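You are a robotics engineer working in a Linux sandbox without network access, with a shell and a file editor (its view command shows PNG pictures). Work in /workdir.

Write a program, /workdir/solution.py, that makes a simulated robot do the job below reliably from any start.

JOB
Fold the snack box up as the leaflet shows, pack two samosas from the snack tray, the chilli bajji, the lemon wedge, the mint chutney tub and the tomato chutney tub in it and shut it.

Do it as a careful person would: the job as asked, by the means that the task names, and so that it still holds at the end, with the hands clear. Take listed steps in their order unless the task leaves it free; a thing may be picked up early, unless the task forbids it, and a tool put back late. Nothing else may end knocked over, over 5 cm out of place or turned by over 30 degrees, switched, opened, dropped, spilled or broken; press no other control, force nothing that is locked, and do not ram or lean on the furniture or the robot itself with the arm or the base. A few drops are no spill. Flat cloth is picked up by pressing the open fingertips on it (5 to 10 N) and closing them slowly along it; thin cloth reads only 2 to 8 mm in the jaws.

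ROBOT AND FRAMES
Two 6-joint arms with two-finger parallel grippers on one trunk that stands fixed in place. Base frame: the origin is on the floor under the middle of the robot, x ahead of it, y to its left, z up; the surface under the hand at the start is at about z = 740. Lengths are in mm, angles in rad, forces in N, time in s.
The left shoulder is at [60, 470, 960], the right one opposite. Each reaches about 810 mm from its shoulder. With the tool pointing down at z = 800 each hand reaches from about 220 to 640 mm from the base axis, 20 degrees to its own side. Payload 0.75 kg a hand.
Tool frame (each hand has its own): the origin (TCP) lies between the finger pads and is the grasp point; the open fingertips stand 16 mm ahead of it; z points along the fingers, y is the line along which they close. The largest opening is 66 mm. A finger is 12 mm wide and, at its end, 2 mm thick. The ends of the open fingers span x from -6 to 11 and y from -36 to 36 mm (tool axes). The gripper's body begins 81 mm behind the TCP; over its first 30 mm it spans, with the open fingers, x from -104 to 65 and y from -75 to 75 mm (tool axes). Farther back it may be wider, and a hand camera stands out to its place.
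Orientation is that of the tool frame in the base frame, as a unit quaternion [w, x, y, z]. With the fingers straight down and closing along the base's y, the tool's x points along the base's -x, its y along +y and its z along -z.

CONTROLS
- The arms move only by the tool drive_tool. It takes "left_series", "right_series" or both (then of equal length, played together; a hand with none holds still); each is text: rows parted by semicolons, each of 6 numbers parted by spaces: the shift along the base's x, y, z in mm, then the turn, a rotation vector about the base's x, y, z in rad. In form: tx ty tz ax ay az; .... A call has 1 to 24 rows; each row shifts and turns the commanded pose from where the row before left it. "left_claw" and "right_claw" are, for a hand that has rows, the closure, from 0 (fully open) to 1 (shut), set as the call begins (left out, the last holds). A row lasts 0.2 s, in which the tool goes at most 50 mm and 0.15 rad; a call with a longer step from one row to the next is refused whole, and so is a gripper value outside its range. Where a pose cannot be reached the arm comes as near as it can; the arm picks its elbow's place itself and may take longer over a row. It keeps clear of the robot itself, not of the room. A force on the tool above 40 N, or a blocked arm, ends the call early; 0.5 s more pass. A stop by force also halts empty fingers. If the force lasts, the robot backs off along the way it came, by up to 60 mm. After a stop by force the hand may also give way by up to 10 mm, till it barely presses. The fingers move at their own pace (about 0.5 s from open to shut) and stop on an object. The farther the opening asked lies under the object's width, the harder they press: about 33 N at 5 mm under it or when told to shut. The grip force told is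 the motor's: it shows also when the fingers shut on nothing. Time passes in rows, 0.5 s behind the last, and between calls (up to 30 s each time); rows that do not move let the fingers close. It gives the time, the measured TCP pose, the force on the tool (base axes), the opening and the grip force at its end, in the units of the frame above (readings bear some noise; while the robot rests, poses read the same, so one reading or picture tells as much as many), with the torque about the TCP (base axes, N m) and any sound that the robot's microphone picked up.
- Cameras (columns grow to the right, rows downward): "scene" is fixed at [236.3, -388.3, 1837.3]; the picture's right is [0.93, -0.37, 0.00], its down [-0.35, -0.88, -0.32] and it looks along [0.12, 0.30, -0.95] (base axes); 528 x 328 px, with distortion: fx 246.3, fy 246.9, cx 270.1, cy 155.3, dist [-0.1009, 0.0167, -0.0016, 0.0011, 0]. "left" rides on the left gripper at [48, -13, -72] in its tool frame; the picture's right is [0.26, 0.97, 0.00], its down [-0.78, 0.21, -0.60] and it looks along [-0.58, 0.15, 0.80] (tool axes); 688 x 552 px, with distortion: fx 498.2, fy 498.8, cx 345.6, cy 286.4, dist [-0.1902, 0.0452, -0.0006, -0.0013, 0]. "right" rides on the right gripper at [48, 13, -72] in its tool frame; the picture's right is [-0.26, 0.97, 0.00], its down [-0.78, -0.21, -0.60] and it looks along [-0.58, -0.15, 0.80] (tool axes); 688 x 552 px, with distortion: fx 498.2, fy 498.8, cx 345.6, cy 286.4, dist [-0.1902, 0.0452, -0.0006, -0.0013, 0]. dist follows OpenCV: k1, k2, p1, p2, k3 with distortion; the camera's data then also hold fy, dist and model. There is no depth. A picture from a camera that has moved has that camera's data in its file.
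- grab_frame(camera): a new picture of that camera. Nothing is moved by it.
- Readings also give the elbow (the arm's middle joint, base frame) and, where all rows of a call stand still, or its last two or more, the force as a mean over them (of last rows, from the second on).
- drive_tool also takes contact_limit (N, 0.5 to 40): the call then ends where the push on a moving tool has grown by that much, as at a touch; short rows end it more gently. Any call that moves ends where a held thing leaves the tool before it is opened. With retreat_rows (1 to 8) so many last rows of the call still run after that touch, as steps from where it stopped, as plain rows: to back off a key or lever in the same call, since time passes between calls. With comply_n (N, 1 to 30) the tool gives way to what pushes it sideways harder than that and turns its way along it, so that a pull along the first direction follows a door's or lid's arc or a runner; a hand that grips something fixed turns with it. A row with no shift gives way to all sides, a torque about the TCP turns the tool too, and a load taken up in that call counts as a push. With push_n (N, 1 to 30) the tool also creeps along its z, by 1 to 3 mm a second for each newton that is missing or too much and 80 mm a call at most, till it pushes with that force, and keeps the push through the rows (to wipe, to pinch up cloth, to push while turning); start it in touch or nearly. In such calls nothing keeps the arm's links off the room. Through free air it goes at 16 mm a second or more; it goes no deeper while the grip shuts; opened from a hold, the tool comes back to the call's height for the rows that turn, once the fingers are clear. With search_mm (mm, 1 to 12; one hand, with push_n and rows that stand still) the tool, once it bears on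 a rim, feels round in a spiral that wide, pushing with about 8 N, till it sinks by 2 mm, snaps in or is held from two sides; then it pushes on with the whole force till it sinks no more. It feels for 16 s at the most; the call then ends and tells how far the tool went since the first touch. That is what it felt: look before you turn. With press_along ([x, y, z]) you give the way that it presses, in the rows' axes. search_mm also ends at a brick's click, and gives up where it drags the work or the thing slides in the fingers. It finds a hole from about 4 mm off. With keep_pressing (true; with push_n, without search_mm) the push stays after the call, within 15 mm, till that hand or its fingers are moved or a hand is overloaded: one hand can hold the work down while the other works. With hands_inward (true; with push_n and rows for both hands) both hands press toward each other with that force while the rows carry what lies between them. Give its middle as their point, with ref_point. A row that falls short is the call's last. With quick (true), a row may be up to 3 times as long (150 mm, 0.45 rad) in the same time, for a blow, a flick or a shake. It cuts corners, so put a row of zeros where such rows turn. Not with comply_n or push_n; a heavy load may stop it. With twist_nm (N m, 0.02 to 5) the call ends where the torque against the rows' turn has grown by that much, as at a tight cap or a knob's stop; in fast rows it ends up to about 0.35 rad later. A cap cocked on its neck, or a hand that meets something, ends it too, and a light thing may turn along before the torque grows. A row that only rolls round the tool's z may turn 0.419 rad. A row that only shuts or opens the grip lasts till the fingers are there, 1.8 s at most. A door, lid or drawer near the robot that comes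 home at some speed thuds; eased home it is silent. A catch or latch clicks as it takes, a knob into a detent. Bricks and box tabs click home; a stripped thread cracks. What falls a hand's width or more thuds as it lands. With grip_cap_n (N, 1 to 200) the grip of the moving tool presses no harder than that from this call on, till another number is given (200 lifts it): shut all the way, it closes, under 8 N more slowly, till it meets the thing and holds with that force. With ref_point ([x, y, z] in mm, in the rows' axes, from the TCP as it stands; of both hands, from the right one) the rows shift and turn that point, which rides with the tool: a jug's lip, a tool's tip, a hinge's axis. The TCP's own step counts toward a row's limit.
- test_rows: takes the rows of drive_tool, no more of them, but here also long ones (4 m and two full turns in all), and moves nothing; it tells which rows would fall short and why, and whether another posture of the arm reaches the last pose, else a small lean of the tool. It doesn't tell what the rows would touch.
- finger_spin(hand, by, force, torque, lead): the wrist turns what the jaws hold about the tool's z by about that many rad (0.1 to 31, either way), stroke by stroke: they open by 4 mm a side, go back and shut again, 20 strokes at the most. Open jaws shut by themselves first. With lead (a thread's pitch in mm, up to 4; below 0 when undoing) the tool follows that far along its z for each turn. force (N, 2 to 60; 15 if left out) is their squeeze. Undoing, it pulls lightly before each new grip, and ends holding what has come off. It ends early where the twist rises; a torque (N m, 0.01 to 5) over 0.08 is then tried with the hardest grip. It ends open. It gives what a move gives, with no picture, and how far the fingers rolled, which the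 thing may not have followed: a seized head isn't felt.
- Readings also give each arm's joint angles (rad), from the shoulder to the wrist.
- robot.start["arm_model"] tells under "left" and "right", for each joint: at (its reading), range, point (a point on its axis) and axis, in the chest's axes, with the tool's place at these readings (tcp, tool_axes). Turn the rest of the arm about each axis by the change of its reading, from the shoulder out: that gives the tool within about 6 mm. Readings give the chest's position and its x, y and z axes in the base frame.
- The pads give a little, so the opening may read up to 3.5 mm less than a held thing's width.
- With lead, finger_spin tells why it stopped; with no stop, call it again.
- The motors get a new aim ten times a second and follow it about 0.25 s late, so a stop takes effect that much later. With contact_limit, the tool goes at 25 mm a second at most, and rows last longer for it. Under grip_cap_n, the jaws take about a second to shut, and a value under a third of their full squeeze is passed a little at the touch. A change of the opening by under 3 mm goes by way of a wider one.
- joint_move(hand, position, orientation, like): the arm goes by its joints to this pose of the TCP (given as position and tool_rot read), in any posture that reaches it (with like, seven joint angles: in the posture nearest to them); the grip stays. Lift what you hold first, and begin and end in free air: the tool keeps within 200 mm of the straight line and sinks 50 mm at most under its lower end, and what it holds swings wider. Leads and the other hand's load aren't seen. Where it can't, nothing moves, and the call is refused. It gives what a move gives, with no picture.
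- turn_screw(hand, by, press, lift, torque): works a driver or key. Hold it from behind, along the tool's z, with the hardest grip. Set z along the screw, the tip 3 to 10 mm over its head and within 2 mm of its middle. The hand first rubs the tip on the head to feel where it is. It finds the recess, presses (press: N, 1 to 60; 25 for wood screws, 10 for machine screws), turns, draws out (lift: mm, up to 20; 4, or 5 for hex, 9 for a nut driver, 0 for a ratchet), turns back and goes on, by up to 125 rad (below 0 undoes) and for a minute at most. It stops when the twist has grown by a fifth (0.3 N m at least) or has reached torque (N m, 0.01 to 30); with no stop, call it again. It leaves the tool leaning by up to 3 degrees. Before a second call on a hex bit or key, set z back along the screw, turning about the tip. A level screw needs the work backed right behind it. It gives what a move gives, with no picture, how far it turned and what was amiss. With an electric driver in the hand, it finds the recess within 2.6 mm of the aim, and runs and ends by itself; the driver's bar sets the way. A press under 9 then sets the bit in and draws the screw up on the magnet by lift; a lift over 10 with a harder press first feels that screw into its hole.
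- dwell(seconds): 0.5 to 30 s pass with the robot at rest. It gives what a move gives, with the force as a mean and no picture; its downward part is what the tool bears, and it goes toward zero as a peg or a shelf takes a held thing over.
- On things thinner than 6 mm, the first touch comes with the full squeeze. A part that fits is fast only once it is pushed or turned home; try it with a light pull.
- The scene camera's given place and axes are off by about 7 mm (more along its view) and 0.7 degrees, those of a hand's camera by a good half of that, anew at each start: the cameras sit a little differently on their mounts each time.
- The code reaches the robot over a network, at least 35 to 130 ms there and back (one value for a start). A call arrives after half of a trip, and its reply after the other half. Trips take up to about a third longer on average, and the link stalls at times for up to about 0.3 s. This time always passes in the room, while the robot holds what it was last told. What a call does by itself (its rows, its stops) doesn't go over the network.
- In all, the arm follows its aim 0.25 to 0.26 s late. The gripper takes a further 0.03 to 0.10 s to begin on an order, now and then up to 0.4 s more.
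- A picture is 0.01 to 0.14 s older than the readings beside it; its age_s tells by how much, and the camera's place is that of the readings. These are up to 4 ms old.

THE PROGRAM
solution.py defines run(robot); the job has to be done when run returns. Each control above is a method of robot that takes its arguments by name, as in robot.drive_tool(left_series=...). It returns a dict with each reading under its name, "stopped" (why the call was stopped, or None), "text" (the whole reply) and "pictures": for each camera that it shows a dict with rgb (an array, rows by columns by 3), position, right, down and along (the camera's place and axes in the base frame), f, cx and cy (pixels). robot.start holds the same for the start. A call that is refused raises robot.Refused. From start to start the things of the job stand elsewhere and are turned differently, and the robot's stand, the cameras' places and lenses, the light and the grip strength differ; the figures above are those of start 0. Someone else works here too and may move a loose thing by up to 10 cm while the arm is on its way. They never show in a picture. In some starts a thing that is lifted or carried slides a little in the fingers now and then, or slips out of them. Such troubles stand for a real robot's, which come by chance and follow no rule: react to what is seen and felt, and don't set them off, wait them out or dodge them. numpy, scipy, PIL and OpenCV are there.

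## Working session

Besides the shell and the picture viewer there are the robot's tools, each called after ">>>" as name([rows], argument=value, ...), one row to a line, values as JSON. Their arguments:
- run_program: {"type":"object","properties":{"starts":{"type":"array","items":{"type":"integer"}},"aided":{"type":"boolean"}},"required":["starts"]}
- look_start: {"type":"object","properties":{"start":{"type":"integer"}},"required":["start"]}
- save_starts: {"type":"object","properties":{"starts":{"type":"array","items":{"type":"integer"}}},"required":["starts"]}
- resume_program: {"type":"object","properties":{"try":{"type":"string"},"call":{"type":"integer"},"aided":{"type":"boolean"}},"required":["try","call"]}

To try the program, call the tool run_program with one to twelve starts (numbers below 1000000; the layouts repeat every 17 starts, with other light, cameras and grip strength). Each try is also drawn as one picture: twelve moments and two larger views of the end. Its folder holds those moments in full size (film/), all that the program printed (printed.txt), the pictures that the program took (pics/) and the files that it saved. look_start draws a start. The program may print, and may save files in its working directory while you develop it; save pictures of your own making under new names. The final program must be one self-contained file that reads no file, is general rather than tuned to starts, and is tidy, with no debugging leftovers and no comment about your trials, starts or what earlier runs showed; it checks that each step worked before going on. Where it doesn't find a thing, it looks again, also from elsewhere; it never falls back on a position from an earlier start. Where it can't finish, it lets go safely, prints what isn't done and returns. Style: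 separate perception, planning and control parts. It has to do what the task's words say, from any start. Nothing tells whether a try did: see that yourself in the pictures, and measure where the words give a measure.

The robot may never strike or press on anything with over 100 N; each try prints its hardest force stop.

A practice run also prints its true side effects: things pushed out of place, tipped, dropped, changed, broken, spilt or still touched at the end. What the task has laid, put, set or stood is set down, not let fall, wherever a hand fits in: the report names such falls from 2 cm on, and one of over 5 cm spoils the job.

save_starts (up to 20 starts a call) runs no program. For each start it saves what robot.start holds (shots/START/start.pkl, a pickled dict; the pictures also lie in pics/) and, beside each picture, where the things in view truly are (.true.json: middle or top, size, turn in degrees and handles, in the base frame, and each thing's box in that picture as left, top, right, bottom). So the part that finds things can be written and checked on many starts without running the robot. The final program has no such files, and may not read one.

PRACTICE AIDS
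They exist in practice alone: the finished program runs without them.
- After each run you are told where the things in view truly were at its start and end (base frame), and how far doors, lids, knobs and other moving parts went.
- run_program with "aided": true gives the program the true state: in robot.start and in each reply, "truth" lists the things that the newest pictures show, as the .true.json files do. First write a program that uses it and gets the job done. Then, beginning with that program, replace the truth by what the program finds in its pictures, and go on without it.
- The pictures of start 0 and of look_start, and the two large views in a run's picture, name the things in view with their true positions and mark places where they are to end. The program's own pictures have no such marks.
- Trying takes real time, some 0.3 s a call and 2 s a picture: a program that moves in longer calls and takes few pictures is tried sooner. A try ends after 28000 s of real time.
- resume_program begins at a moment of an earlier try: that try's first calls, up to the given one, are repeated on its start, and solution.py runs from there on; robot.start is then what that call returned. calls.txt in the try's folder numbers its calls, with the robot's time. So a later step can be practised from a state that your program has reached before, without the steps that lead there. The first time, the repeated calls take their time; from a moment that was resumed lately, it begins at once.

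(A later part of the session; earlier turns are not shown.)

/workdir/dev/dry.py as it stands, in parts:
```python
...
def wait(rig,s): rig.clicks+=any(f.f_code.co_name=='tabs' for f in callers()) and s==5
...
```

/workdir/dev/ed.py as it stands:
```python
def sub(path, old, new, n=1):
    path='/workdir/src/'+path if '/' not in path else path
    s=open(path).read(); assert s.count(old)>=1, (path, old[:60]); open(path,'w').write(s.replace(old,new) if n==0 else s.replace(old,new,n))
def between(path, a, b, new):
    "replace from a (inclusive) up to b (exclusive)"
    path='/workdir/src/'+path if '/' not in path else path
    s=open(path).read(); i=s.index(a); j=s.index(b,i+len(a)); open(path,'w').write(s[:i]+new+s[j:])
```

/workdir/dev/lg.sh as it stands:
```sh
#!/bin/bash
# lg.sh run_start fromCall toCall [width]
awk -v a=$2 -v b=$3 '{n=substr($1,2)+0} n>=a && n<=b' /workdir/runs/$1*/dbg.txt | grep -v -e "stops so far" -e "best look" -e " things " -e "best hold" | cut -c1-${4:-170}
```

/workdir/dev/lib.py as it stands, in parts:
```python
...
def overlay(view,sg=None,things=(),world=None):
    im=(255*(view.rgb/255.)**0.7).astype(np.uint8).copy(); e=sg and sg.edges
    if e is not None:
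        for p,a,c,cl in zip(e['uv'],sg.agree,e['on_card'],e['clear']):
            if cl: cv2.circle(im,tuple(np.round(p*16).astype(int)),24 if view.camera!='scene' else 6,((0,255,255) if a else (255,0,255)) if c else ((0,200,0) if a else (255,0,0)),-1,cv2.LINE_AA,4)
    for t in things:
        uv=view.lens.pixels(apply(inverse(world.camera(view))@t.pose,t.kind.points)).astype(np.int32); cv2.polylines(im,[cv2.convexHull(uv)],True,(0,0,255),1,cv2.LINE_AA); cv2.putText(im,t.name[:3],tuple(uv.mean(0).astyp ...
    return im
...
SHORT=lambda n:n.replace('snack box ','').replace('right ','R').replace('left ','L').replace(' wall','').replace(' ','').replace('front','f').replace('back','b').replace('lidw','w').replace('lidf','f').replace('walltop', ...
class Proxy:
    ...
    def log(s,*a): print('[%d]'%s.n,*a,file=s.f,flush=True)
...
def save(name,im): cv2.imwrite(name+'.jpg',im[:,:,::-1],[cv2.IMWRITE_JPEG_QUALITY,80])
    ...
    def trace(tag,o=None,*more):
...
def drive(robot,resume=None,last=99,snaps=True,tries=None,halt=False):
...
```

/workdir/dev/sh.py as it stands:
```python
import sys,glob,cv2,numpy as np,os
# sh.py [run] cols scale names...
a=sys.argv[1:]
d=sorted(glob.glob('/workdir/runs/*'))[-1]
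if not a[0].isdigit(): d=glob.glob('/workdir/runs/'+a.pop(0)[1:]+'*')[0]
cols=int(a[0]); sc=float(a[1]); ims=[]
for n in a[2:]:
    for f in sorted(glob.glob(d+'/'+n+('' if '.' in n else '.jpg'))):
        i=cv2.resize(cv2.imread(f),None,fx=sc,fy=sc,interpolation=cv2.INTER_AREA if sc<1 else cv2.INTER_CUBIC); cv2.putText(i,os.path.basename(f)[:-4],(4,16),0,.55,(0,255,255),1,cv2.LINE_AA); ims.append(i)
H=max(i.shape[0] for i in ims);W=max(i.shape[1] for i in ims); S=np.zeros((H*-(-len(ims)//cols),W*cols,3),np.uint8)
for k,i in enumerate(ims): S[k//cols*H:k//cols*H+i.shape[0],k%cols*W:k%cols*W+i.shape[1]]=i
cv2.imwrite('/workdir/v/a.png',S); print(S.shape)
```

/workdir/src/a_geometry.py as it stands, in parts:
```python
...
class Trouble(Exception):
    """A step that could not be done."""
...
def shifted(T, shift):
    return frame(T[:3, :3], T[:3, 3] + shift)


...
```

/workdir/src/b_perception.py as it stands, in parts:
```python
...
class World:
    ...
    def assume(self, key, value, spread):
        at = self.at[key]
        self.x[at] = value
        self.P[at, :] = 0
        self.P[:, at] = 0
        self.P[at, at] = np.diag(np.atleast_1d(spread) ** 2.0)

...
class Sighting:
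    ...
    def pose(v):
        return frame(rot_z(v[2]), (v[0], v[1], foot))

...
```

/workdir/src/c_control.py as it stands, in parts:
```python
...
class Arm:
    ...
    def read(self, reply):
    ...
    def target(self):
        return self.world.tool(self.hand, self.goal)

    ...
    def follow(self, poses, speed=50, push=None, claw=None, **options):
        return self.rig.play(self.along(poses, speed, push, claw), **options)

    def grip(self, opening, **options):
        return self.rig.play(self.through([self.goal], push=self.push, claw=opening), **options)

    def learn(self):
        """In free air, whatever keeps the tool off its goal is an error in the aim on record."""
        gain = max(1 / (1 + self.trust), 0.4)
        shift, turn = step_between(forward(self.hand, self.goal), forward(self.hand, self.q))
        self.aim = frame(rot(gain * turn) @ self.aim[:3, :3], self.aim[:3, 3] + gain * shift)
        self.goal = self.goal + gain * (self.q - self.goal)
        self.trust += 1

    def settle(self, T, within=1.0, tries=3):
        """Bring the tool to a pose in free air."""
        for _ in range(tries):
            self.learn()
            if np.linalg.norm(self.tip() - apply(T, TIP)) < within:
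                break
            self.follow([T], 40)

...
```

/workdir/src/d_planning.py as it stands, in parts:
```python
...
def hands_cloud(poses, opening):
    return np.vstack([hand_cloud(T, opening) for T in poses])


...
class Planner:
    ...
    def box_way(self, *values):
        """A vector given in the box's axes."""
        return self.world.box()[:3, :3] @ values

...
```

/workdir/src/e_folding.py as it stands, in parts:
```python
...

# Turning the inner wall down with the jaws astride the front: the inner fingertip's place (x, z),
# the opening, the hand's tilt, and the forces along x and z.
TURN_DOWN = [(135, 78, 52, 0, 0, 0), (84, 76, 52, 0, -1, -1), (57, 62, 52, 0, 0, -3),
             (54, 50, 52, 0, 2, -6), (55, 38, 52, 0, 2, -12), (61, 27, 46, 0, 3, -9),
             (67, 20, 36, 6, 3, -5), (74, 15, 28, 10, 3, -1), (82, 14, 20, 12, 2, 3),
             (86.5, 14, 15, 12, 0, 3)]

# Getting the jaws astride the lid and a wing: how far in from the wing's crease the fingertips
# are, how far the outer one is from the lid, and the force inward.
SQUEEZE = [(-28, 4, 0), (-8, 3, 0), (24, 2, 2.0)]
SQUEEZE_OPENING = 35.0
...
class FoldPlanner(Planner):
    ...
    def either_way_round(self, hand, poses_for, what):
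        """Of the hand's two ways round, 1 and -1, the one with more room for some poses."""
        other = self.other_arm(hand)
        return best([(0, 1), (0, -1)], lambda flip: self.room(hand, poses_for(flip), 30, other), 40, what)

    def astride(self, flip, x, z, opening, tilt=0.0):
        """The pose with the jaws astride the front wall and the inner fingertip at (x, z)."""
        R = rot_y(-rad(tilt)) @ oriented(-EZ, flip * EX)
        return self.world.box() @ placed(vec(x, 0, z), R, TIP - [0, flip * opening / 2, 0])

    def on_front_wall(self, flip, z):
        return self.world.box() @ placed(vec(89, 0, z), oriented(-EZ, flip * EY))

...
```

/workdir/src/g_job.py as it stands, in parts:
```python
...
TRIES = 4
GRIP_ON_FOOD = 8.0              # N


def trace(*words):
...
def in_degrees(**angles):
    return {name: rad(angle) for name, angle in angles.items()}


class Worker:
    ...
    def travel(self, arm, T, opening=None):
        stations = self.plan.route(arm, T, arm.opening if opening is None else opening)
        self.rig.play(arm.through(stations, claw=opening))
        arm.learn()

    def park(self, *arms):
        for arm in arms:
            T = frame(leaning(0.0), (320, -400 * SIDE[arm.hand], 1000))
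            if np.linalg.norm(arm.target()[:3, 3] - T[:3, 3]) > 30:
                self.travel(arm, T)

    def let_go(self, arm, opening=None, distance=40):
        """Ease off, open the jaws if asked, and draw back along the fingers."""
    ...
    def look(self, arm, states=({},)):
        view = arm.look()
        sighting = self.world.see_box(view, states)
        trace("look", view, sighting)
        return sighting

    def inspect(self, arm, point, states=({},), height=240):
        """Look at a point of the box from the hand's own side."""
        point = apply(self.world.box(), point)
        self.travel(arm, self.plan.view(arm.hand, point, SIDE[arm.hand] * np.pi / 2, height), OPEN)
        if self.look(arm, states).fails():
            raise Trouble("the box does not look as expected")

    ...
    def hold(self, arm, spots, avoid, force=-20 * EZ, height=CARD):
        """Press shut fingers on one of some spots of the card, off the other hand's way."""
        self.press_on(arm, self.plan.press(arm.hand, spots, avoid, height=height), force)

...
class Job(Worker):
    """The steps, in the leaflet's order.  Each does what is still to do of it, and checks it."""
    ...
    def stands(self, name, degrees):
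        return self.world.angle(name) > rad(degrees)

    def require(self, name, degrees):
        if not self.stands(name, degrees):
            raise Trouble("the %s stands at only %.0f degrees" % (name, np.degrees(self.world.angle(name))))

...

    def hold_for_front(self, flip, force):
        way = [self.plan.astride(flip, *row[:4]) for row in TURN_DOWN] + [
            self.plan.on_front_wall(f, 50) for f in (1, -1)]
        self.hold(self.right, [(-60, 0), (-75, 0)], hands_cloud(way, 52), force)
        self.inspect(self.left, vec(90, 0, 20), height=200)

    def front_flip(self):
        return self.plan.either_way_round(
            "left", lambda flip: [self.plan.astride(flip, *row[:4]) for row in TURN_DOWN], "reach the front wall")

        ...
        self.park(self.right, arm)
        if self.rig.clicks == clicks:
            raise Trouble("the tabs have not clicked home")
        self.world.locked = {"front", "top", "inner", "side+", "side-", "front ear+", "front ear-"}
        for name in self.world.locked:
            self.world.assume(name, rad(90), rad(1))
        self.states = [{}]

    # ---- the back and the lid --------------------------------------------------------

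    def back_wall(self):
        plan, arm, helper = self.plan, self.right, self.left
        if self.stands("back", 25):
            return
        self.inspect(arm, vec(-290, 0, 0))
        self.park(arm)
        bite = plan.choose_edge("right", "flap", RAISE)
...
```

```bash
cd /workdir; dev/lg.sh 053_start2 160 230 200; python3 dev/sh.py 3 0.62 170 172 174 176 179 182 185 188 191 194 196 198; ls runs/053_start2/*.jpg | xargs -n1 basename | tr '\n' ' '
```

```text
[161] ==== STEP 6 turn the inner wall down wall 0 cpu 1
[161] best reach the front wall room 39 cost 0.00
[163] hold r [-59.  -1.   6.] lag [-1.   1.1 -2.6] ex [ -1.   1. -21.] w 0.0 sq 26
[165] look l 87/97 at 399 22 87 err 0.5 2.4 0.4 f=54 top=57 inner=7 side+=83 fear+=91 bear+=-6 side-=80 fear-=90 | inner=12 top=56 Rbear=-7 Rside=85 Lside=83 f=49
[167] turn l [161.  -1.  79.] lag [ 0.3  0.7 -0.9] ex [-0. -0. -1.] w 52.1 sq 0
[168] snap | Rfear=89
[169] turn l [110.   1.  75.] lag [ 0.1 -1.1  1.4] ex [-0.  1.  1.] w 51.8 sq 0
[170] snap | top=63 f=66 Lfear=88
[171] turn l [86.  1. 60.] lag [-3.1 -1.3  1.9] ex [-0. -0. -1.] w 51.8 sq 0
[172] snap | inner=15 top=72 f=83 Lfear=97
[173] turn l [85.  0. 48.] lag [-4.6 -0.   1.6] ex [ 1.  0. -4.] w 52.0 sq 0
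[174] snap | top=84 inner=20
[175] turn l [86.  0. 37.] lag [-5.3 -0.1  1.2] ex [  0.  -1. -12.] w 52.2 sq 1
[176] snap | top=86 inner=36 f=85 Lfear=93
[177] turn l [89.  0. 25.] lag [-4.7 -0.2  2.1] ex [ 1. -0. -8.] w 46.6 sq 0
[178] snap | top=97 f=88 inner=44 Lfear=90
[180] turn l [87.  1. 21.] lag [-2.  -0.7  0.4] ex [ 3.  0. -5.] w 36.1 sq 1
[181] snap | inner=53
[183] turn l [87.  1. 20.] lag [ 1.2 -0.7 -2.6] ex [ 3. -0. -3.] w 28.4 sq 2
[184] snap | inner=60
[186] turn l [86.  1. 21.] lag [ 6.2 -0.5 -4.4] ex [ 4.  0. -0.] w 22.9 sq 18
[187] snap | inner=72 top=88 f=91 Rfear=92 Lfear=92
[189] turn l [87.  0. 23.] lag [ 6.8 -0.2 -6.9] ex [ 2. -0. -2.] w 18.6 sq 27
[190] snap | inner=91 top=76
[192] doubled l [91. -1. 22.] lag [ 2.9  0.6 -6.7] ex [ 0. -0. -5.] w 11.0 sq 30
[193] snap | inner=111 top=69 Rfear=90 Lfear=90
[194] doubled l [91. -1. 22.] lag [ 2.9  0.6 -6.7] ex [ 1. -0. -5.] w 10.9 sq 30
[195] snap | 
[196] open l [89. -0. 22.] lag [ 4.6  0.1 -6.6] ex [ 2.  0. -4.] w 18.3 sq 1
[197] snap | inner=98 top=73 f=89
[198] open l [89.  0. 22.] lag [ 4.4 -0.2 -6.7] ex [ 1.  0. -4.] w 30.4 sq 1
[199] snap | inner=90 top=72
[201] up l [90.  3. 91.] lag [ 3.4 -2.9 -0.8] ex [-0. -1. -2.] w 29.8 sq 0
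[202] snap | inner=61 top=55 f=53 Rfear=87 Lfear=86
[202] CRASH Traceback (most recent call last):
(684, 1281, 3)
165.jpg 168.jpg 170.jpg 172.jpg 174.jpg 176.jpg 178.jpg 178r.jpg 181.jpg 181r.jpg 184.jpg 184r.jpg 187.jpg 187r.jpg 190.jpg 190r.jpg 193.jpg 195.jpg 197.jpg 199.jpg 199r.jpg 202.jpg 
```

```bash
cd /workdir; python3 dev/sh.py 3 0.62 178r 184r 187r 190r 199r 193; ls src_v1 dev; grep -n -i "click" -r src_v1 dev/*.py dev/*.md 2>/dev/null | head -20; grep -l "click" runs/*/dbg.txt runs/*/printed.txt 2>/dev/null
```

```text
(684, 1281, 3)
dev:
__pycache__
armerr.pkl
c1.py
c2.py
cam.py
dd.sh
dry.py
dry.sh
e1.py
e2.py
ed.py
exp.py
f1.py
f2.py
f3.py
g1.py
id1.py
id2.py
id3.py
id4.py
kin.py
l2.sh
last.sh
lay.py
lg.sh
lib.py
mounts.pkl
o1.py
p1.py
p2.py
piv.py
pk.py
r1.py
sh.py
t1.py
top.py
w0.pkl
w1.pkl
w1.py
w10.pkl
w14.pkl
w16.pkl
w2.pkl
w3.pkl
w4.pkl
w5.pkl
w6.pkl
w7.pkl
w9.pkl

src_v1:
a_geometry.py
b_perception.py
c_control.py
d_planning.py
e_job.py
e_job_old.py
dev/dry.py:27:def wait(rig,s): rig.clicks+=any(f.f_code.co_name=='tabs' for f in callers()) and s==5
dev/lib.py:67:    pl=job.plan; pickle.dump((job.robot.n,job.world.__dict__,{h:{k:v for k,v in a.__dict__.items() if k not in('rig','world')} for h,a in job.arms.items()},extra,(pl.leaflet,pl.tray,[(t.name,t.pose) for t in pl.things],job.rig.clicks)),open(name+'.pkl','wb'))
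dev/lib.py:70:    rig=Rig.__new__(Rig); rig.robot=px; rig.world=w; rig.arms={}; rig.clicks=cl
runs/033_start8/dbg.txt
runs/045_start8/dbg.txt
runs/052_start0/dbg.txt
runs/052_start2/dbg.txt
```

View /workdir/v/a.png

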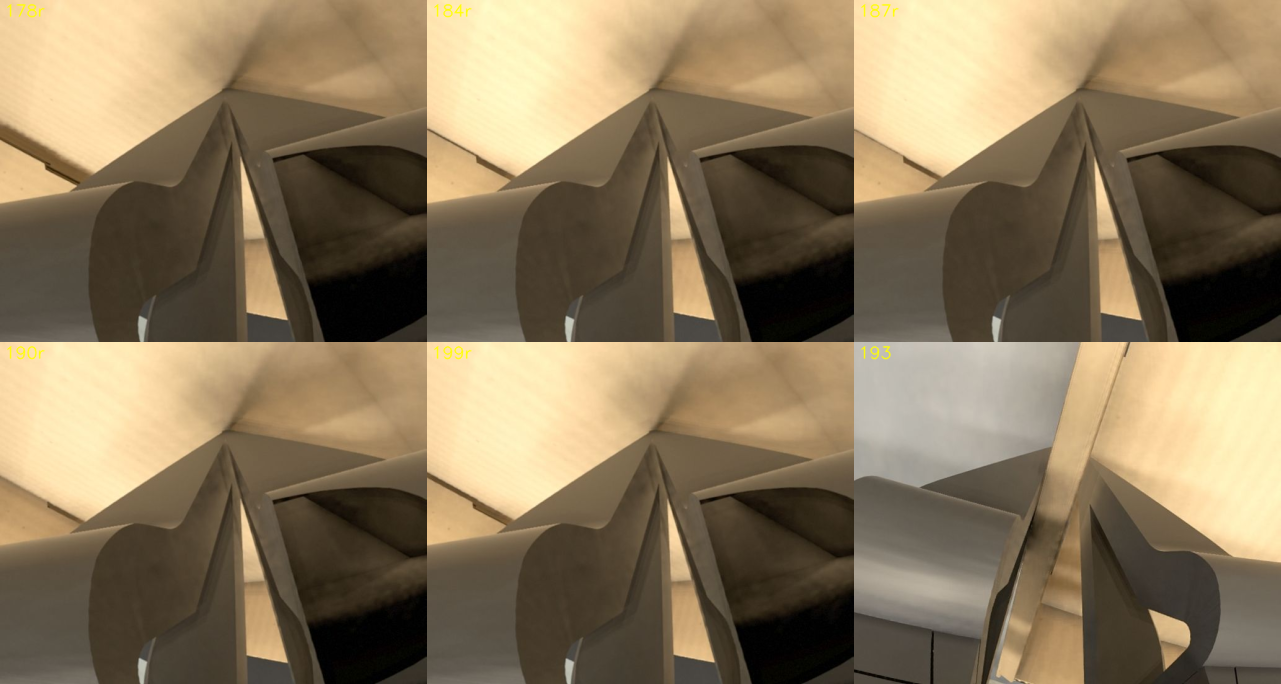

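```bash
cd /workdir; for r in 052_start0 052_start2; do grep -n -B8 -A3 "heard.*click" runs/$r/dbg.txt | grep -v "stops so far" | cut -c1-170| head -30; echo; done; grep -B30 -A6 "click" runs/033_start8/dbg.txt | cut -c1-170 | head -70
```

```text
[276] a box [386.0, 31.0, 741.0] 178.0 tilt 0 | walltop=76.3 back=0.3 inner=102.6 front=89.6 Rfrontear=89.6 Rbackear=-5.9 Lbackear=-0.5 Rside=88.6
[277]    ! heard: click, click
[277] F5 l tip [90.2  1.7 51.1] err [1.2 1.7 1.1] turn [ 0.1 -0.  -0. ] ex [-0.7 -0.9 -6.5] w 0.0 sq 24.0
[278] b5 box [386.0, 31.0, 741.0] 178.0 tilt 0 | walltop=81.0 back=0.2 inner=98.1 front=90.0 Rfrontear=90.1 Rbackear=-5.9 Lbackear=-0.5 Rside=88.8
[278] []
[279] F10 l tip [90.4  1.7 51.1] err [1.4 1.7 1.1] turn [ 0.1 -0.  -0. ] ex [ -0.7  -0.8 -11.5] w 0.0 sq 24.5
[280] b10 box [386.0, 31.0, 741.0] 178.0 tilt 0 | walltop=81.5 back=0.2 inner=97.6 front=89.5 Rfrontear=89.6 Rbackear=-5.9 Lbackear=-0.5 Rside=88.8
[280] []
```

```bash
cd /workdir; head -40 runs/033_start8/dbg.txt | cut -c1-200; grep -n "click" runs/052_start0/dbg.txt runs/052_start2/dbg.txt | cut -c1-200 | head; ls runs/033_start8; grep -l "walltop=[6-9]" runs/*/dbg.txt
```

```text
[276] a box [386.0, 31.0, 741.0] 178.0 tilt 0 | walltop=76.3 back=0.3 inner=102.6 front=89.6 Rfrontear=89.6 Rbackear=-5.9 Lbackear=-0.5 Rside=88.6
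[277]    ! heard: click, click
[277] F5 l tip [90.2  1.7 51.1] err [1.2 1.7 1.1] turn [ 0.1 -0.  -0. ] ex [-0.7 -0.9 -6.5] w 0.0 sq 24.0
[278] b5 box [386.0, 31.0, 741.0] 178.0 tilt 0 | walltop=81.0 back=0.2 inner=98.1 front=90.0 Rfrontear=90.1 Rbackear=-5.9 Lbackear=-0.5 Rside=88.8
[278] []
[279] F10 l tip [90.4  1.7 51.1] err [1.4 1.7 1.1] turn [ 0.1 -0.  -0. ] ex [ -0.7  -0.8 -11.5] w 0.0 sq 24.5
[280] b10 box [386.0, 31.0, 741.0] 178.0 tilt 0 | walltop=81.5 back=0.2 inner=97.6 front=89.5 Rfrontear=89.6 Rbackear=-5.9 Lbackear=-0.5 Rside=88.8
[280] []
[281] F15 l tip [90.5  1.8 51. ] err [1.5 1.8 1. ] turn [ 0.2  0.1 -0.2] ex [ -0.6  -0.9 -16.5] w 0.0 sq 23.6
[282] b15 box [386.0, 31.0, 741.0] 178.0 tilt 0 | walltop=81.5 back=0.2 inner=97.6 front=89.5 Rfrontear=89.6 Rbackear=-5.9 Lbackear=-0.5 Rside=88.8
[282] []
[283] F20 l tip [90.6  1.7 50.7] err [1.6 1.7 0.7] turn [ 0.1 -0.  -0.2] ex [ -0.5  -0.6 -21. ] w 0.0 sq 24.8
[284] b20 box [386.0, 31.0, 741.0] 178.0 tilt 0 | walltop=82.6 back=0.2 inner=96.5 front=89.5 Rfrontear=89.6 Rbackear=-5.9 Lbackear=-0.5 Rside=88.8
[284] []
[285] F26 l tip [90.3  1.5 50.1] err [1.3 1.5 0.1] turn [ 0.   0.1 -0.2] ex [  0.2   0.1 -25.8] w 0.0 sq 24.1
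[286] b26 box [386.0, 31.0, 741.0] 178.0 tilt 0 | walltop=87.3 back=0.2 front=89.4 inner=91.9 Rfrontear=89.6 Rbackear=-5.9 Lbackear=-0.5 Rside=89.0
[286] []
[288] b99 box [386.0, 31.0, 741.0] 178.0 tilt 0 | walltop=90.1 back=0.2 front=89.4 inner=89.0 Rfrontear=89.6 Rbackear=-5.9 Lbackear=-0.5 Rside=89.2
[290] c box [386.0, 31.0, 741.0] 178.0 tilt 0 | back=0.2 walltop=90.2 front=89.4 inner=89.0 Rfrontear=89.6 Rbackear=-5.9 Lbackear=-0.5 Rside=89.2
[293] look left 293 [27 19] err [-0.8 -0.6] 0.5 | front=90.0 top=70.0 inner=108.9 side+=89.0 frontear+=90.0 backear+=-6.0 side-=88.8 frontear-=89.7 | box [387.0, 31.0, 741.0] 178.0 tilt 0 | back=0.2 R
[293] checkpoint front
runs/052_start0/dbg.txt:314:[396] TROUBLE the tabs have not clicked home
runs/052_start0/dbg.txt:315:[396] GAVE UP the tabs have not clicked home
runs/052_start2/dbg.txt:250:[302] TROUBLE the tabs have not clicked home
runs/052_start2/dbg.txt:325:[364] TROUBLE the tabs have not clicked home
runs/052_start2/dbg.txt:326:[364] GAVE UP the tabs have not clicked home
293.jpg
a.jpg
b10.jpg
b15.jpg
b20.jpg
b26.jpg
b5.jpg
b99.jpg
c.jpg
calls.txt
dbg.txt
film.png
front.pkl
printed.txt
solution.py
runs/027_start8/dbg.txt
runs/028_start8/dbg.txt
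runs/029_start8/dbg.txt
runs/030_start8/dbg.txt
runs/031_start8/dbg.txt
runs/032_start8/dbg.txt
runs/033_start8/dbg.txt
runs/034_start8/dbg.txt
runs/035_start8/dbg.txt
runs/036_start8/dbg.txt
runs/037_start8/dbg.txt
runs/038_start8/dbg.txt
runs/039_start8/dbg.txt
runs/040_start8/dbg.txt
```

```bash
cd /workdir; cat > dev/x1.py <<'E'
exec(open('/workdir/dev/lib.py').read())
def tell(self,tag,arm=None):
    arm=arm or self.left; px=self.robot; trace(tag,arm); v=arm.look(); save('%03d'%px.n,overlay(v))
    t=px.truth; g=lambda n:t['snack box '+n]['now']
    f,a,b=g('front wall'),g('wall top'),g('inner wall'); F,A,B=rad([f,f+a,f+a+b])
    px.log('    f %.1f top %.1f inner %.1f sum %.1f tab x %.1f z %.1f'%(f,a,b,f+a+b,96.6+48*np.cos(F)+6.9*np.cos(A)+46.8*np.cos(B),1.45+48*np.sin(F)+6.9*np.sin(A)+46.8*np.sin(B)),' '.join('%s=%.1f'%(SHORT(n),t[n]['now']) for n in px.fresh if ('side' in n and 'now' in t[n]) or 'front ear' in n))
def to_pinch(self):
    plan, arm = self.plan, self.left
    flip = self.front_flip()
    self.hold_for_front(flip, -22 * EZ)
    self.travel(arm, plan.astride(flip, 135, 110, 52), 52)
    for x, z, opening, tilt, along, down in TURN_DOWN:
        arm.follow([plan.astride(flip, x, z, opening, tilt)], 40, plan.box_way(along, 0, down), opening)
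        if z == 78: arm.learn()
    arm.follow([arm.target()], claw=0)
    tell(self,'doubled')
    return flip
E
cat > solution.py <<'E'
exec(open('/workdir/dev/x1.py').read())
def inner_wall(self):
    plan, arm = self.plan, self.left
    flip=to_pinch(self)
    P=arm.pose()
    for f in (8,16,24):
        arm.follow([P],30,-f*EZ); tell(self,'down%d'%f)
    for cap in (20,14,10,7,4):
        arm.follow([P],30,-12*EZ,claw=0,grip_cap_n=cap); self.rig.wait(1); tell(self,'cap%d'%cap)
    arm.follow([P],30,claw=30,grip_cap_n=200); tell(self,'open')
    raise SystemError
Job.inner_wall=inner_wall
def run(robot): drive(robot, resume=('052_start2',6), snaps=True, halt=True)
E
```

```text
(no output)
```

>>> resume_program(try="052_start2", call=161, aided=true)

```text
start 2: the program ran to its end; ended at 475 s after 40 calls; force stops 0; side effects: snack box is still touched; picture: runs/054_start2/film.png
truly, at the start (base frame, mm): snack box middle [424.0, -28.0, 741.0], turned 170.0 degrees; samosa middle [589.0, 349.0, 762.0], turned -73.0 degrees; snack box inside top [423.0, -29.0, 743.0], turned 170.0 degrees; samosa middle [558.0, 410.0, 762.0], turned -133.0 degrees; chilli bajji middle [684.0, 313.0, 756.0], turned -43.0 degrees; lemon wedge middle [648.0, 268.0, 755.0], turned -33.0 degrees; mint chutney tub middle [380.0, -489.0, 755.0], turned -46.0 degrees; tomato chutney tub middle [504.0, -466.0, 755.0], turned -18.0 degrees; snack box right back ear middle [284.0, -125.0, 741.0], turned to 0.0 degrees (shut 90.0, open 0.0); snack box back wall middle [403.0, -147.0, 741.0], turned to -0.0 degrees (shut 90.0, open 0.0); snack box right side middle [305.0, -7.0, 741.0], turned to 0.0 degrees (shut 90.0, open 0.0); snack box right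 lid wing middle [273.0, -244.0, 741.0], turned to 0.0 degrees (shut 90.0, open 0.0); snack box lid middle [383.0, -260.0, 741.0], turned to 0.0 degrees (shut 90.0, open 0.0); snack box left back ear middle [521.0, -167.0, 741.0], turned to 0.0 degrees (shut 90.0, open 0.0); snack box left side middle [542.0, -49.0, 741.0], turned to 0.0 degrees (shut 90.0, open 0.0); snack box right front ear middle [326.0, 114.0, 741.0], turned to -0.0 degrees (shut 90.0, open 0.0)
truly, at the end (base frame, mm): snack box middle [410.0, 25.0, 741.0], turned 177.0 degrees; samosa middle [589.0, 349.0, 762.0], turned -73.0 degrees; snack box inside top [410.0, 23.0, 743.0], turned 177.0 degrees; samosa middle [558.0, 410.0, 762.0], turned -133.0 degrees; chilli bajji middle [684.0, 313.0, 756.0], turned -43.0 degrees; lemon wedge middle [648.0, 268.0, 755.0], turned -33.0 degrees; mint chutney tub middle [380.0, -489.0, 755.0], turned -46.0 degrees; snack box inner wall middle [414.0, 114.0, 767.0], turned to 99.7 degrees (shut 90.0, open 0.0); snack box wall top middle [414.0, 118.0, 790.0], turned to 79.3 degrees (shut 90.0, open 0.0); snack box front wall middle [414.0, 122.0, 766.0], turned to 89.5 degrees (shut 90.0, open 0.0); snack box back wall middle [404.0, -96.0, 742.0], turned to 0.2 degrees (shut 90.0, open 0.0); snack box right back ear middle [304.0, -90.0, 765.0], turned to -7.0 degrees (shut 90.0, open 0.0); snack box right side middle [313.0, 30.0, 766.0], turned to 89.2 degrees (shut 90.0, open 0.0); snack box left side middle [506.0, 20.0, 766.0], turned to 89.2 degrees (shut 90.0, open 0.0); snack box lid middle [398.0, -211.0, 742.0], turned to -0.2 degrees (shut 90.0, open 0.0); snack box right lid wing middle [287.0, -209.0, 742.0], turned to 0.3 degrees (shut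 90.0, open 0.0)
truly, parts that move: snack box right back ear turns from 90 (shut) to 0 (open) degrees: 0 at the start, -7 to 0 on the way, -7 at the end; snack box back wall turns from 90 (shut) to 0 (open) degrees: -0 at the start, -0 to 0.5 on the way, 0.2 at the end; snack box right side turns from 90 (shut) to 0 (open) degrees: 0 at the start, 0 to 90 on the way, 89.2 at the end; snack box right lid wing turns from 90 (shut) to 0 (open) degrees: 0 at the start, 0 to 0.3 on the way, 0.3 at the end; snack box lid turns from 90 (shut) to 0 (open) degrees: 0 at the start, -0.2 to 0 on the way, -0.2 at the end; snack box left back ear turns from 90 (shut) to 0 (open) degrees: 0 at the start, -0.8 to 0 on the way, -0.7 at the end; snack box left side turns from 90 (shut) to 0 (open) degrees: 0 at the start, 0 to 91.8 on the way, 89.2 at the end; snack box right front ear turns from 90 (shut) to 0 (open) degrees: -0 at the start, -0 to -0 on the way, -0 at the end
```

```bash
cd /workdir; dev/lg.sh 054_start2 160 230 200
```

```text
[161] ==== STEP 6 turn the inner wall down wall 0 cpu 1
[161] best reach the front wall room 39 cost 0.00
[163] hold r [-59.  -0.   6.] lag [-0.6  0.3 -2.5] ex [  0.  -0. -21.] w 0.0 sq 26
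[165] look l 84/87 at 399 23 87 err -0.2 1.9 0.3 f=55 top=56 inner=7 side+=83 fear+=91 bear+=-6 side-=80 fear-=90 | inner=12 top=56 Rbear=-7 Rside=85 Lside=83 f=48
[177] doubled l [89. -0. 22.] lag [ 4.8  0.1 -6.2] ex [ 1.  0. -4.] w 15.2 sq 22
[178]     f 90.6 top 70.2 inner 102.0 sum 262.8 tab x 83.7 z 5.3 Rside=89.2 Lside=89.2
[179] down8 l [89. -0. 22.] lag [-0.4  0.1 -0. ] ex [-0. -0. -8.] w 14.2 sq 20
[180]     f 90.6 top 68.9 inner 105.5 sum 265.0 tab x 85.6 z 5.2 Rside=89.2 Lside=89.1
[181] down16 l [91. -0. 22.] lag [-2.2  0.3  0. ] ex [ -0.  -0. -15.] w 10.6 sq 31
[182]     f 90.5 top 69.1 inner 110.9 sum 270.5 tab x 90.1 z 5.1 Rside=89.2 Lside=89.2
[183] down24 l [91. -1. 22.] lag [-2.1  0.4  0.2] ex [  0.   0. -22.] w 10.5 sq 30
[184]     f 90.5 top 69.6 inner 110.4 sum 270.5 tab x 90.1 z 5.0 Rside=89.2 Lside=89.2
[186] cap20 l [91. -0. 21.] lag [-1.9  0.2  0.7] ex [ -0.  -0. -10.] w 11.0 sq 21
[187]     f 90.5 top 75.8 inner 104.5 sum 270.8 tab x 90.1 z 4.3 Rside=89.2 Lside=89.2
[189] cap14 l [91. -0. 21.] lag [-1.8  0.2  0.8] ex [  0.   0. -10.] w 10.7 sq 13
[190]     f 90.5 top 76.3 inner 104.0 sum 270.8 tab x 90.1 z 4.2 Rside=89.2 Lside=89.2
[192] cap10 l [91. -0. 21.] lag [-1.9  0.2  0.8] ex [ -0.   0. -10.] w 10.8 sq 10
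[193]     f 90.5 top 76.7 inner 103.6 sum 270.8 tab x 90.1 z 4.2 Rside=89.2 Lside=89.2
[194]    ! heard: click, click
[195] cap7 l [91. -0. 21.] lag [-1.9  0.3  1.1] ex [ 1.  1. -9.] w 11.6 sq 8
[196]     f 90.5 top 79.4 inner 101.0 sum 270.9 tab x 90.1 z 3.9 Rside=89.2 Lside=89.2
[198] cap4 l [91. -0. 21.] lag [-1.9  0.2  1.1] ex [  0.   1. -10.] w 11.7 sq 4
[199]     f 90.5 top 79.4 inner 101.0 sum 270.9 tab x 90.1 z 3.9 Rside=89.2 Lside=89.2
[200] open l [88.  1. 22.] lag [ 1.3 -1.4 -0.5] ex [-0. -1. -1.] w 29.5 sq 0
[201]     f 89.5 top 79.3 inner 99.7 sum 268.5 tab x 89.0 z 4.0 Rside=89.2 Lside=89.2
[201] CRASH Traceback (most recent call last):
```

```bash
cd /workdir; cat > /tmp/e.py <<'E'
exec(open('dev/ed.py').read())
between('e_folding.py','# Turning the inner wall down with the jaws','# Getting the jaws astride the lid','''# Turning the inner wall down with the jaws astride the front: the inner fingertip's place (x, z),
# the opening, the hand's tilt, and the forces along x and z.  The stroke begins with LAY_OVER, or
# with CATCH where the inner wall already lies level.
LAY_OVER = [(135, 75, 54, 0, 0, 0), (87, 73, 54, 0, -1, -1), (60, 60, 54, 0, 0, -3)]
CATCH = [(92, 65, 54, -28, 0, 0), (58, 62, 50, -28, -2, 0), (57, 56, 48, -16, -2, -1)]
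TURN_DOWN = [(57, 50, 52, 0, 1, -6), (57, 38, 50, 0, 2, -12), (62, 27, 44, 0, 3, -10),
             (68, 19, 36, 6, 3, -8), (74, 15, 28, 10, 3, -6), (80, 14, 20, 12, 2, 0),
             (84, 14, 15, 12, 0, 2)]

''')
between('g_job.py','    def hold_for_front(self','    # ---- the back and the lid','''    def hold_for_front(self):
        """Hold the floor down; gives the way round in which the left hand works on the front."""
        plan, rows = self.plan, LAY_OVER + TURN_DOWN
        flip = plan.either_way_round("left", lambda f: [plan.astride(f, *row[:4]) for row in rows],
                                     "reach the front wall")
        way = [plan.astride(flip, *row[:4]) for row in rows] + [plan.on_front_wall(f, 50) for f in (1, -1)]
        self.hold(self.right, [(-60, 0), (-75, 0)], hands_cloud(way, 52), -22 * EZ)
        self.inspect(self.left, vec(90, 0, 20), height=200)
        return flip

    def pinch_and_ease(self, arm):
        """Pinch the double wall, which brings the tabs over their slots, and ease off to let them drop."""
        for _ in range(3):
            for opening in (11, 7, 3, 0):
                arm.follow([arm.pose()], push=-6 * EZ)
                arm.grip(opening, grip_cap_n=200)
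                trace("doubled", arm)
                if arm.opening < DOUBLED and opening < 11:
                    break
            if arm.opening < 6:
                raise Trouble("the inner wall is not between the jaws")
            clicks, pose = self.rig.clicks, arm.pose()
            for cap in (20, 13, 8, 5, 3):
                arm.follow([pose], 30, -12 * EZ, 0, grip_cap_n=cap)
                self.rig.wait(1.5)
                trace("eased", arm)
                if self.rig.clicks > clicks:
                    break
            arm.follow([pose], 30, -3 * EZ, 17, grip_cap_n=200)
            if self.rig.clicks > clicks:
                break
        arm.follow([arm.target()], claw=30)
        arm.follow([shifted(arm.target(), 75 * EZ)], 80)

    def inner_wall(self):
        plan, arm = self.plan, self.left
        self.states = [in_degrees(front=a, top=b, inner=c) for a, b, c in
                       ((51, 56, 8), (53, 55, 35), (53, 55, 60), (90, 78, 101))]
        if self.stands("front", 80):
            return
        flip = self.hold_for_front()
        rows = (CATCH if self.stands("inner", 30) else LAY_OVER) + TURN_DOWN
        first = plan.astride(flip, *rows[0][:4])
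        self.travel(arm, shifted(first, 32 * EZ), rows[0][2])
        arm.settle(shifted(first, 16 * EZ))
        for x, z, opening, tilt, along, down in rows:
            arm.follow([plan.astride(flip, x, z, opening, tilt)], 40, plan.box_way(along, 0, down), opening)
            trace("turn", arm, "snap")
            if arm.lag()[2] < -14:
                raise Trouble("the jaws have not got astride the front wall")
        self.pinch_and_ease(arm)
        self.inspect(arm, vec(90, 0, 20), self.states, 200)
        self.require("front", 80)
        self.let_go(self.right)
        self.park(self.right, arm)

    def tabs(self):
        plan, arm = self.plan, self.left
        across = plan.either_way_round("left", lambda f: [plan.on_front_wall(f, 50)], "press on the front wall")
        for _ in range(3):
            self.inner_wall()
            self.travel(arm, plan.on_front_wall(across, 68), 0)
            arm.settle(plan.on_front_wall(across, 68))
            arm.follow([plan.on_front_wall(across, 51)] * 2, 30, [-3 * EZ, -27 * EZ])
            self.rig.wait(6)
            trace("latch", arm, "snap")
            self.let_go(arm)
            if self.rig.clicks >= 2:
                break
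            flip = self.hold_for_front()
            self.travel(arm, plan.astride(flip, 77, 70, 32), 32)
            arm.follow([plan.astride(flip, 77, 15, 32)], 60)
            self.pinch_and_ease(arm)
            self.inspect(arm, vec(90, 0, 20), self.states, 200)
            self.let_go(self.right)
            self.park(self.right)
        self.park(arm)
        if self.rig.clicks < 2:
            raise Trouble("the tabs have not clicked home")
        self.world.locked = {"front", "top", "inner", "side+", "side-", "front ear+", "front ear-"}
        for name in self.world.locked:
            self.world.assume(name, rad(90), rad(1))

''')
sub('g_job.py','GRIP_ON_FOOD = 8.0              # N\n','GRIP_ON_FOOD = 8.0              # N\nDOUBLED = 12.3                  # the jaws read less than this on the finished front wall\n')
E
python3 /tmp/e.py; cat dev/dry.py; cat > solution.py <<'E'
exec(open('/workdir/dev/x1.py').read())
_h=Job.hold_for_front
def hf(self):
    f=_h(self); self.world.x[:2]+=self.plan.box_way(OFF,0,0)[:2]; return f
Job.hold_for_front=hf; OFF=-3
def run(robot): drive(robot, resume=('052_start2',6), snaps=True, last=7)
E
```

```text
exec(open('/workdir/dev/lib.py').read())
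import inspect
LEAF={0:(680,25,15),1:(650,115,-3),2:(630,-135,6),3:(620,-40,3),4:(660,-30,9),5:(635,-130,0),6:(610,110,3),7:(640,-100,-9),9:(650,-125,9),10:(640,-145,-15),14:(625,-220,-12),16:(615,-115,0)}
verbose='-v' in sys.argv; out=[]
def callers():
    f=sys._getframe(2); r=[]
    while f: r.append(f); f=f.f_back
    return r
def trace(tag,*a):
    if tag=='best':
        r,c=float(a[1].split()[1]),float(a[1].split()[3])
        if verbose or r<6 or c>1: out.append('%s(%.0f,%.1f)'%(a[0][:22],r,c))
    if tag=='bring': out.append('BRING %s %.0f'%a)
    if tag=='TROUBLE': out.append('TROUBLE '+a[0])
def play(rig,*moves,**o):
    fr=callers(); names=[f.f_code.co_name for f in fr]; ln=[f.f_lineno for f in fr if f.f_code.co_name not in ('follow','grip')][:2]
    for m in moves:
        a=m.arm; Q=m.states[:,:6]
        if m.claw is not None:
            a.opening=m.claw
            if m.claw==0 and 'travel' not in names: a.opening=10.8 if 'inner_wall' in names else [f.f_locals['thing'].kind.width for f in fr if f.f_code.co_name=='move_thing'][0] if 'move_thing' in names else 1.8
        lim=np.minimum(Q-Q_LOW,Q_HIGH-Q).min(0); Ts=[a.world.tool(a.hand,q) for q in Q[::3]]; body=min(body_clearance(forward(a.hand,q),a.opening) for q in Q[::2]); low=min(apply(T,hand_corners(a.opening))[:,2].min() for T in Ts)-740
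        oa=job.plan.other_arm(a.hand); near=min(min(hand_distances(T,a.opening,oa)) for T in Ts); fx=job.plan.fixtures(); fix=min(min(hand_distances(T,a.opening,fx)) for T in Ts) if 'move_thing' not in names else 99
        bad=[t for t,c in (('LIMIT%d:%.2f'%(lim.argmin(),lim.min()),lim.min()<-0.02),('BODY%.0f'%body,body<3),('TABLE%.0f'%low,low<-2.5),('ARM%.0f'%near,near<4),('FIX%.0f'%fix,fix<4)) if c]
        if bad: out.append('!%s%s %s'%(a.hand[0],ln,' '.join(bad)))
        a.goal=a.q=Q[-1]; a.push=m.states[-1,6:]
def wait(rig,s): rig.clicks+=any(f.f_code.co_name=='tabs' for f in callers()) and s==5
class Fine:
    def fails(s): return False
def look(job,arm,states=({},)):
    for n,a in (states[0] if 'lid' in states[-1] and len(states)==2 and not states[0] else max(states,key=lambda s:sum(s.values()))).items(): job.world.assume(n,a,.01)
    return Fine()
Rig.play=play; Rig.wait=wait; Arm.learn=lambda s:None; Arm.look=lambda s:None; Worker.look=look; Worker.note_things=lambda s,v,w=0:list(s.plan.things); World.see_box=lambda *a:None
class Dry: Refused=KeyError
ks=[int(a) for a in sys.argv[1].split(',')] if sys.argv[1]!='all' else range(17); last=int(sys.argv[2]) if len(sys.argv)>2 and sys.argv[2].isdigit() else 99
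for k in ks:
    r=Dry(); r.start=pickle.load(open('/workdir/shots/%d/start.pkl'%k,'rb')); job=Job(r); t=things(k); pl=job.plan; b=t['snack box']; t0=time.time()
    job.world.put_box(on_table(*b['centre'][:2],rad(b['yaw']-90)),[1,1,.01]); x,y,a=LEAF.get(k,(630,0,0)); pl.leaflet=on_table(x,y,rad(a))
    for n,a in t.items():
        n=n.rstrip('2')
        if n in KINDS: pl.things.append(Thing(n,frame(rot_z(rad(a['yaw'])),(*a['centre'][:2],a['foot_top_z'][0]))@frame(p=(0,-7*(n==SAMOSA),0))))
    pl.tray=on_table(*t['snack tray']['centre'][:2],rad(t['snack tray']['yaw']+90)) if 'snack tray' in t else on_table(*np.mean([h.place()[:2] for h in pl.things if h.kind is not TUB],0),rad(t[BAJJI]['yaw']))
    for h,a in job.arms.items(): a.goal=a.q=job.world.readings_for(h,frame(leaning(0.0),(300,-400*SIDE[h],1060)))
    line=''
    for i,(what,step) in list(enumerate(job.steps()))[2:last+1]:
        out.clear()
        try: step(); job.states=[{}]
        except Trouble as e: out.append('TROUBLE %s %s'%(e,[f.lineno for f in traceback.extract_tb(e.__traceback__) if 'g_job' in f.filename])); line+=' <%d> '%i+'; '.join(out); break
        if out: line+=' <%d> '%i+'; '.join(dict.fromkeys(out))
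    print(k,'%.0fs'%(time.time()-t0),line,flush=True)
```

>>> resume_program(try="052_start2", call=161, aided=true)

```text
start 2: the program ran to its end; ended at 523 s after 56 calls; force stops 0; side effects: none; picture: runs/055_start2/film.png
truly, at the start (base frame, mm): snack box middle [424.0, -28.0, 741.0], turned 170.0 degrees; samosa middle [589.0, 349.0, 762.0], turned -73.0 degrees; snack box inside top [423.0, -29.0, 743.0], turned 170.0 degrees; samosa middle [558.0, 410.0, 762.0], turned -133.0 degrees; chilli bajji middle [684.0, 313.0, 756.0], turned -43.0 degrees; lemon wedge middle [648.0, 268.0, 755.0], turned -33.0 degrees; mint chutney tub middle [380.0, -489.0, 755.0], turned -46.0 degrees; tomato chutney tub middle [504.0, -466.0, 755.0], turned -18.0 degrees; snack box right back ear middle [284.0, -125.0, 741.0], turned to 0.0 degrees (shut 90.0, open 0.0); snack box back wall middle [403.0, -147.0, 741.0], turned to -0.0 degrees (shut 90.0, open 0.0); snack box right side middle [305.0, -7.0, 741.0], turned to 0.0 degrees (shut 90.0, open 0.0); snack box right lid wing middle [273.0, -244.0, 741.0], turned to 0.0 degrees (shut 90.0, open 0.0); snack box lid middle [383.0, -260.0, 741.0], turned to 0.0 degrees (shut 90.0, open 0.0); snack box left back ear middle [521.0, -167.0, 741.0], turned to 0.0 degrees (shut 90.0, open 0.0); snack box left side middle [542.0, -49.0, 741.0], turned to 0.0 degrees (shut 90.0, open 0.0); snack box right front ear middle [326.0, 114.0, 741.0], turned to -0.0 degrees (shut 90.0, open 0.0)
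truly, at the end (base frame, mm): snack box middle [411.0, 26.0, 742.0], turned 177.0 degrees; samosa middle [589.0, 349.0, 762.0], turned -73.0 degrees; snack box inside top [411.0, 24.0, 743.0], turned 177.0 degrees; samosa middle [558.0, 410.0, 762.0], turned -133.0 degrees; chilli bajji middle [684.0, 313.0, 756.0], turned -43.0 degrees; lemon wedge middle [648.0, 268.0, 755.0], turned -33.0 degrees; mint chutney tub middle [380.0, -489.0, 755.0], turned -46.0 degrees; tomato chutney tub middle [504.0, -466.0, 755.0], turned -18.0 degrees; snack box lid flap middle [393.0, -321.0, 742.0], turned to 0.2 degrees (shut 90.0, open 0.0); snack box right lid wing middle [288.0, -207.0, 742.0], turned to 0.3 degrees (shut 90.0, open 0.0); snack box lid middle [398.0, -210.0, 741.0], turned to 0.1 degrees (shut 90.0, open 0.0); snack box left lid wing middle [509.0, -219.0, 742.0], turned to 1.1 degrees (shut 90.0, open 0.0); snack box wall top middle [415.0, 120.0, 789.0], turned to 91.5 degrees (shut 90.0, open 0.0); snack box front wall middle [416.0, 123.0, 766.0], turned to 89.4 degrees (shut 90.0, open 0.0); snack box inner wall middle [415.0, 116.0, 766.0], turned to 87.6 degrees (shut 90.0, open 0.0); snack box right back ear middle [305.0, -88.0, 765.0], turned to -6.9 degrees (shut 90.0, open 0.0)
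truly, parts that move: snack box right back ear turns from 90 (shut) to 0 (open) degrees: 0 at the start, -7 to 0 on the way, -6.9 at the end; snack box back wall turns from 90 (shut) to 0 (open) degrees: -0 at the start, -0.2 to 0.4 on the way, -0.1 at the end; snack box right side turns from 90 (shut) to 0 (open) degrees: 0 at the start, 0 to 90 on the way, 89.3 at the end; snack box right lid wing turns from 90 (shut) to 0 (open) degrees: 0 at the start, 0 to 0.3 on the way, 0.3 at the end; snack box lid turns from 90 (shut) to 0 (open) degrees: 0 at the start, -0.1 to 0.1 on the way, 0.1 at the end; snack box left back ear turns from 90 (shut) to 0 (open) degrees: 0 at the start, -0.8 to 0 on the way, -0.7 at the end; snack box left side turns from 90 (shut) to 0 (open) degrees: 0 at the start, 0 to 91.7 on the way, 89.3 at the end; snack box right front ear turns from 90 (shut) to 0 (open) degrees: -0 at the start, -0 to -0 on the way, -0 at the end
```

```bash
cd /workdir; dev/lg.sh 055_start2 160 330 200
```

```text
[161] ==== STEP 6 turn the inner wall down wall 0 cpu 1
[161] best reach the front wall room 39 cost 0.00
[163] hold r [-60.   0.   6.] lag [-0.1 -0.1 -2.6] ex [  1.  -1. -23.] w 0.0 sq 26
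[165] look l 83/87 at 399 23 87 err -0.2 2.0 0.3 f=54 top=56 inner=7 side+=83 fear+=91 bear+=-6 side-=80 fear-=90 | inner=12 top=56 Rbear=-7 Rside=85 Lside=83 f=48
[170] turn l [162.  -0.  76.] lag [-0.4  0.3 -0.6] ex [-0.  0. -0.] w 54.0 sq 0
[171] snap | 
[172] turn l [114.   2.  72.] lag [ 0.1 -1.5  0.8] ex [-0.  0.  1.] w 53.8 sq 0
[173] snap | top=63 f=68
[174] turn l [91.  2. 58.] lag [-3.9 -1.9  1.7] ex [-0. -0. -1.] w 53.7 sq 0
[175] snap | top=70 inner=16 f=86 Lside=84
[176] turn l [87.  2. 49.] lag [-3.8 -1.7  1.3] ex [ 0. -0. -5.] w 52.6 sq 0
[177] snap | top=80 inner=19 f=87 Rside=88 Lside=88
[178] turn l [89.  2. 36.] lag [-7.4 -1.5  2.3] ex [ -1.  -2. -12.] w 50.2 sq 0
[179] snap | top=91 inner=32 Rside=90 Lside=92
[180] turn l [89.  1. 25.] lag [-5.4 -1.1  1.8] ex [  0.  -2. -10.] w 44.8 sq 2
[181] snap | top=95 inner=45 Lside=90
[182] turn l [88.  2. 19.] lag [-2.  -1.9  2. ] ex [ 2. -1. -7.] w 36.0 sq 1
[183] snap | inner=52 f=88 top=97
[184] turn l [88.  2. 18.] lag [-0.6 -1.8 -0.1] ex [ 2. -2. -7.] w 28.3 sq 1
[185] snap | inner=59
[186] turn l [89.  2. 18.] lag [ 0.6 -1.5 -1.8] ex [ 2. -1. -0.] w 23.3 sq 21
[187] snap | inner=76 f=91 top=85
[188] turn l [92.  0. 19.] lag [-0.5 -0.3 -3.2] ex [-2. -2. -2.] w 17.3 sq 14
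[189] snap | inner=100 top=71 Lside=89
[191] doubled l [95.  0. 19.] lag [-2.8  0.   0.1] ex [-1. -1. -6.] w 12.1 sq 8
[193] doubled l [95.  0. 18.] lag [ 0.1 -0.1  0.2] ex [ 0. -0. -5.] w 11.2 sq 33
[195] eased l [95.  0. 18.] lag [ 0.1 -0.   0.1] ex [  1.   1. -11.] w 11.3 sq 20
[197] eased l [94.  0. 18.] lag [ 0.1 -0.1  0.2] ex [  1.   0. -10.] w 11.8 sq 14
[198]    ! heard: click, click
[199] eased l [95.  0. 18.] lag [-0.1 -0.1  0.7] ex [  1.   0. -10.] w 11.7 sq 8
[204] look l 89/105 at 401 19 86 err -3.3 0.8 -0.5 f=89 top=78 inner=101 lid=2 side+=85 wing-=2 | top=80
[208] ==== STEP 7 press the inner wall's tabs home wall 136 cpu 4
[208] best press on the front wall room 40 cost 0.00
[213] latch l [91.  0. 50.] lag [-1.6 -0.3  0.6] ex [  1.   1. -25.] w 0.3 sq 26
[214] snap | top=92 inner=88
[217] ==== END wall 170 cpu 4
```

```bash
cd /workdir; cat > solution.py <<'E'
exec(open('/workdir/dev/x1.py').read())
_h=Job.hold_for_front; _p=Job.pinch_and_ease; N=[0]
def hf(self):
    f=_h(self); self.world.x[:2]+=self.plan.box_way(OFF,0,0)[:2]; return f
def pe(self,arm):
    N[0]+=1
    if N[0]>1: return _p(self,arm)
    arm.follow([arm.target()], claw=40); arm.follow([shifted(arm.target(), 75 * EZ)], 80)
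Job.hold_for_front=hf; OFF=4; Job.pinch_and_ease=pe
def run(robot): drive(robot, resume=('052_start2',6), snaps=True, last=7)
E
```

```text
(no output)
```

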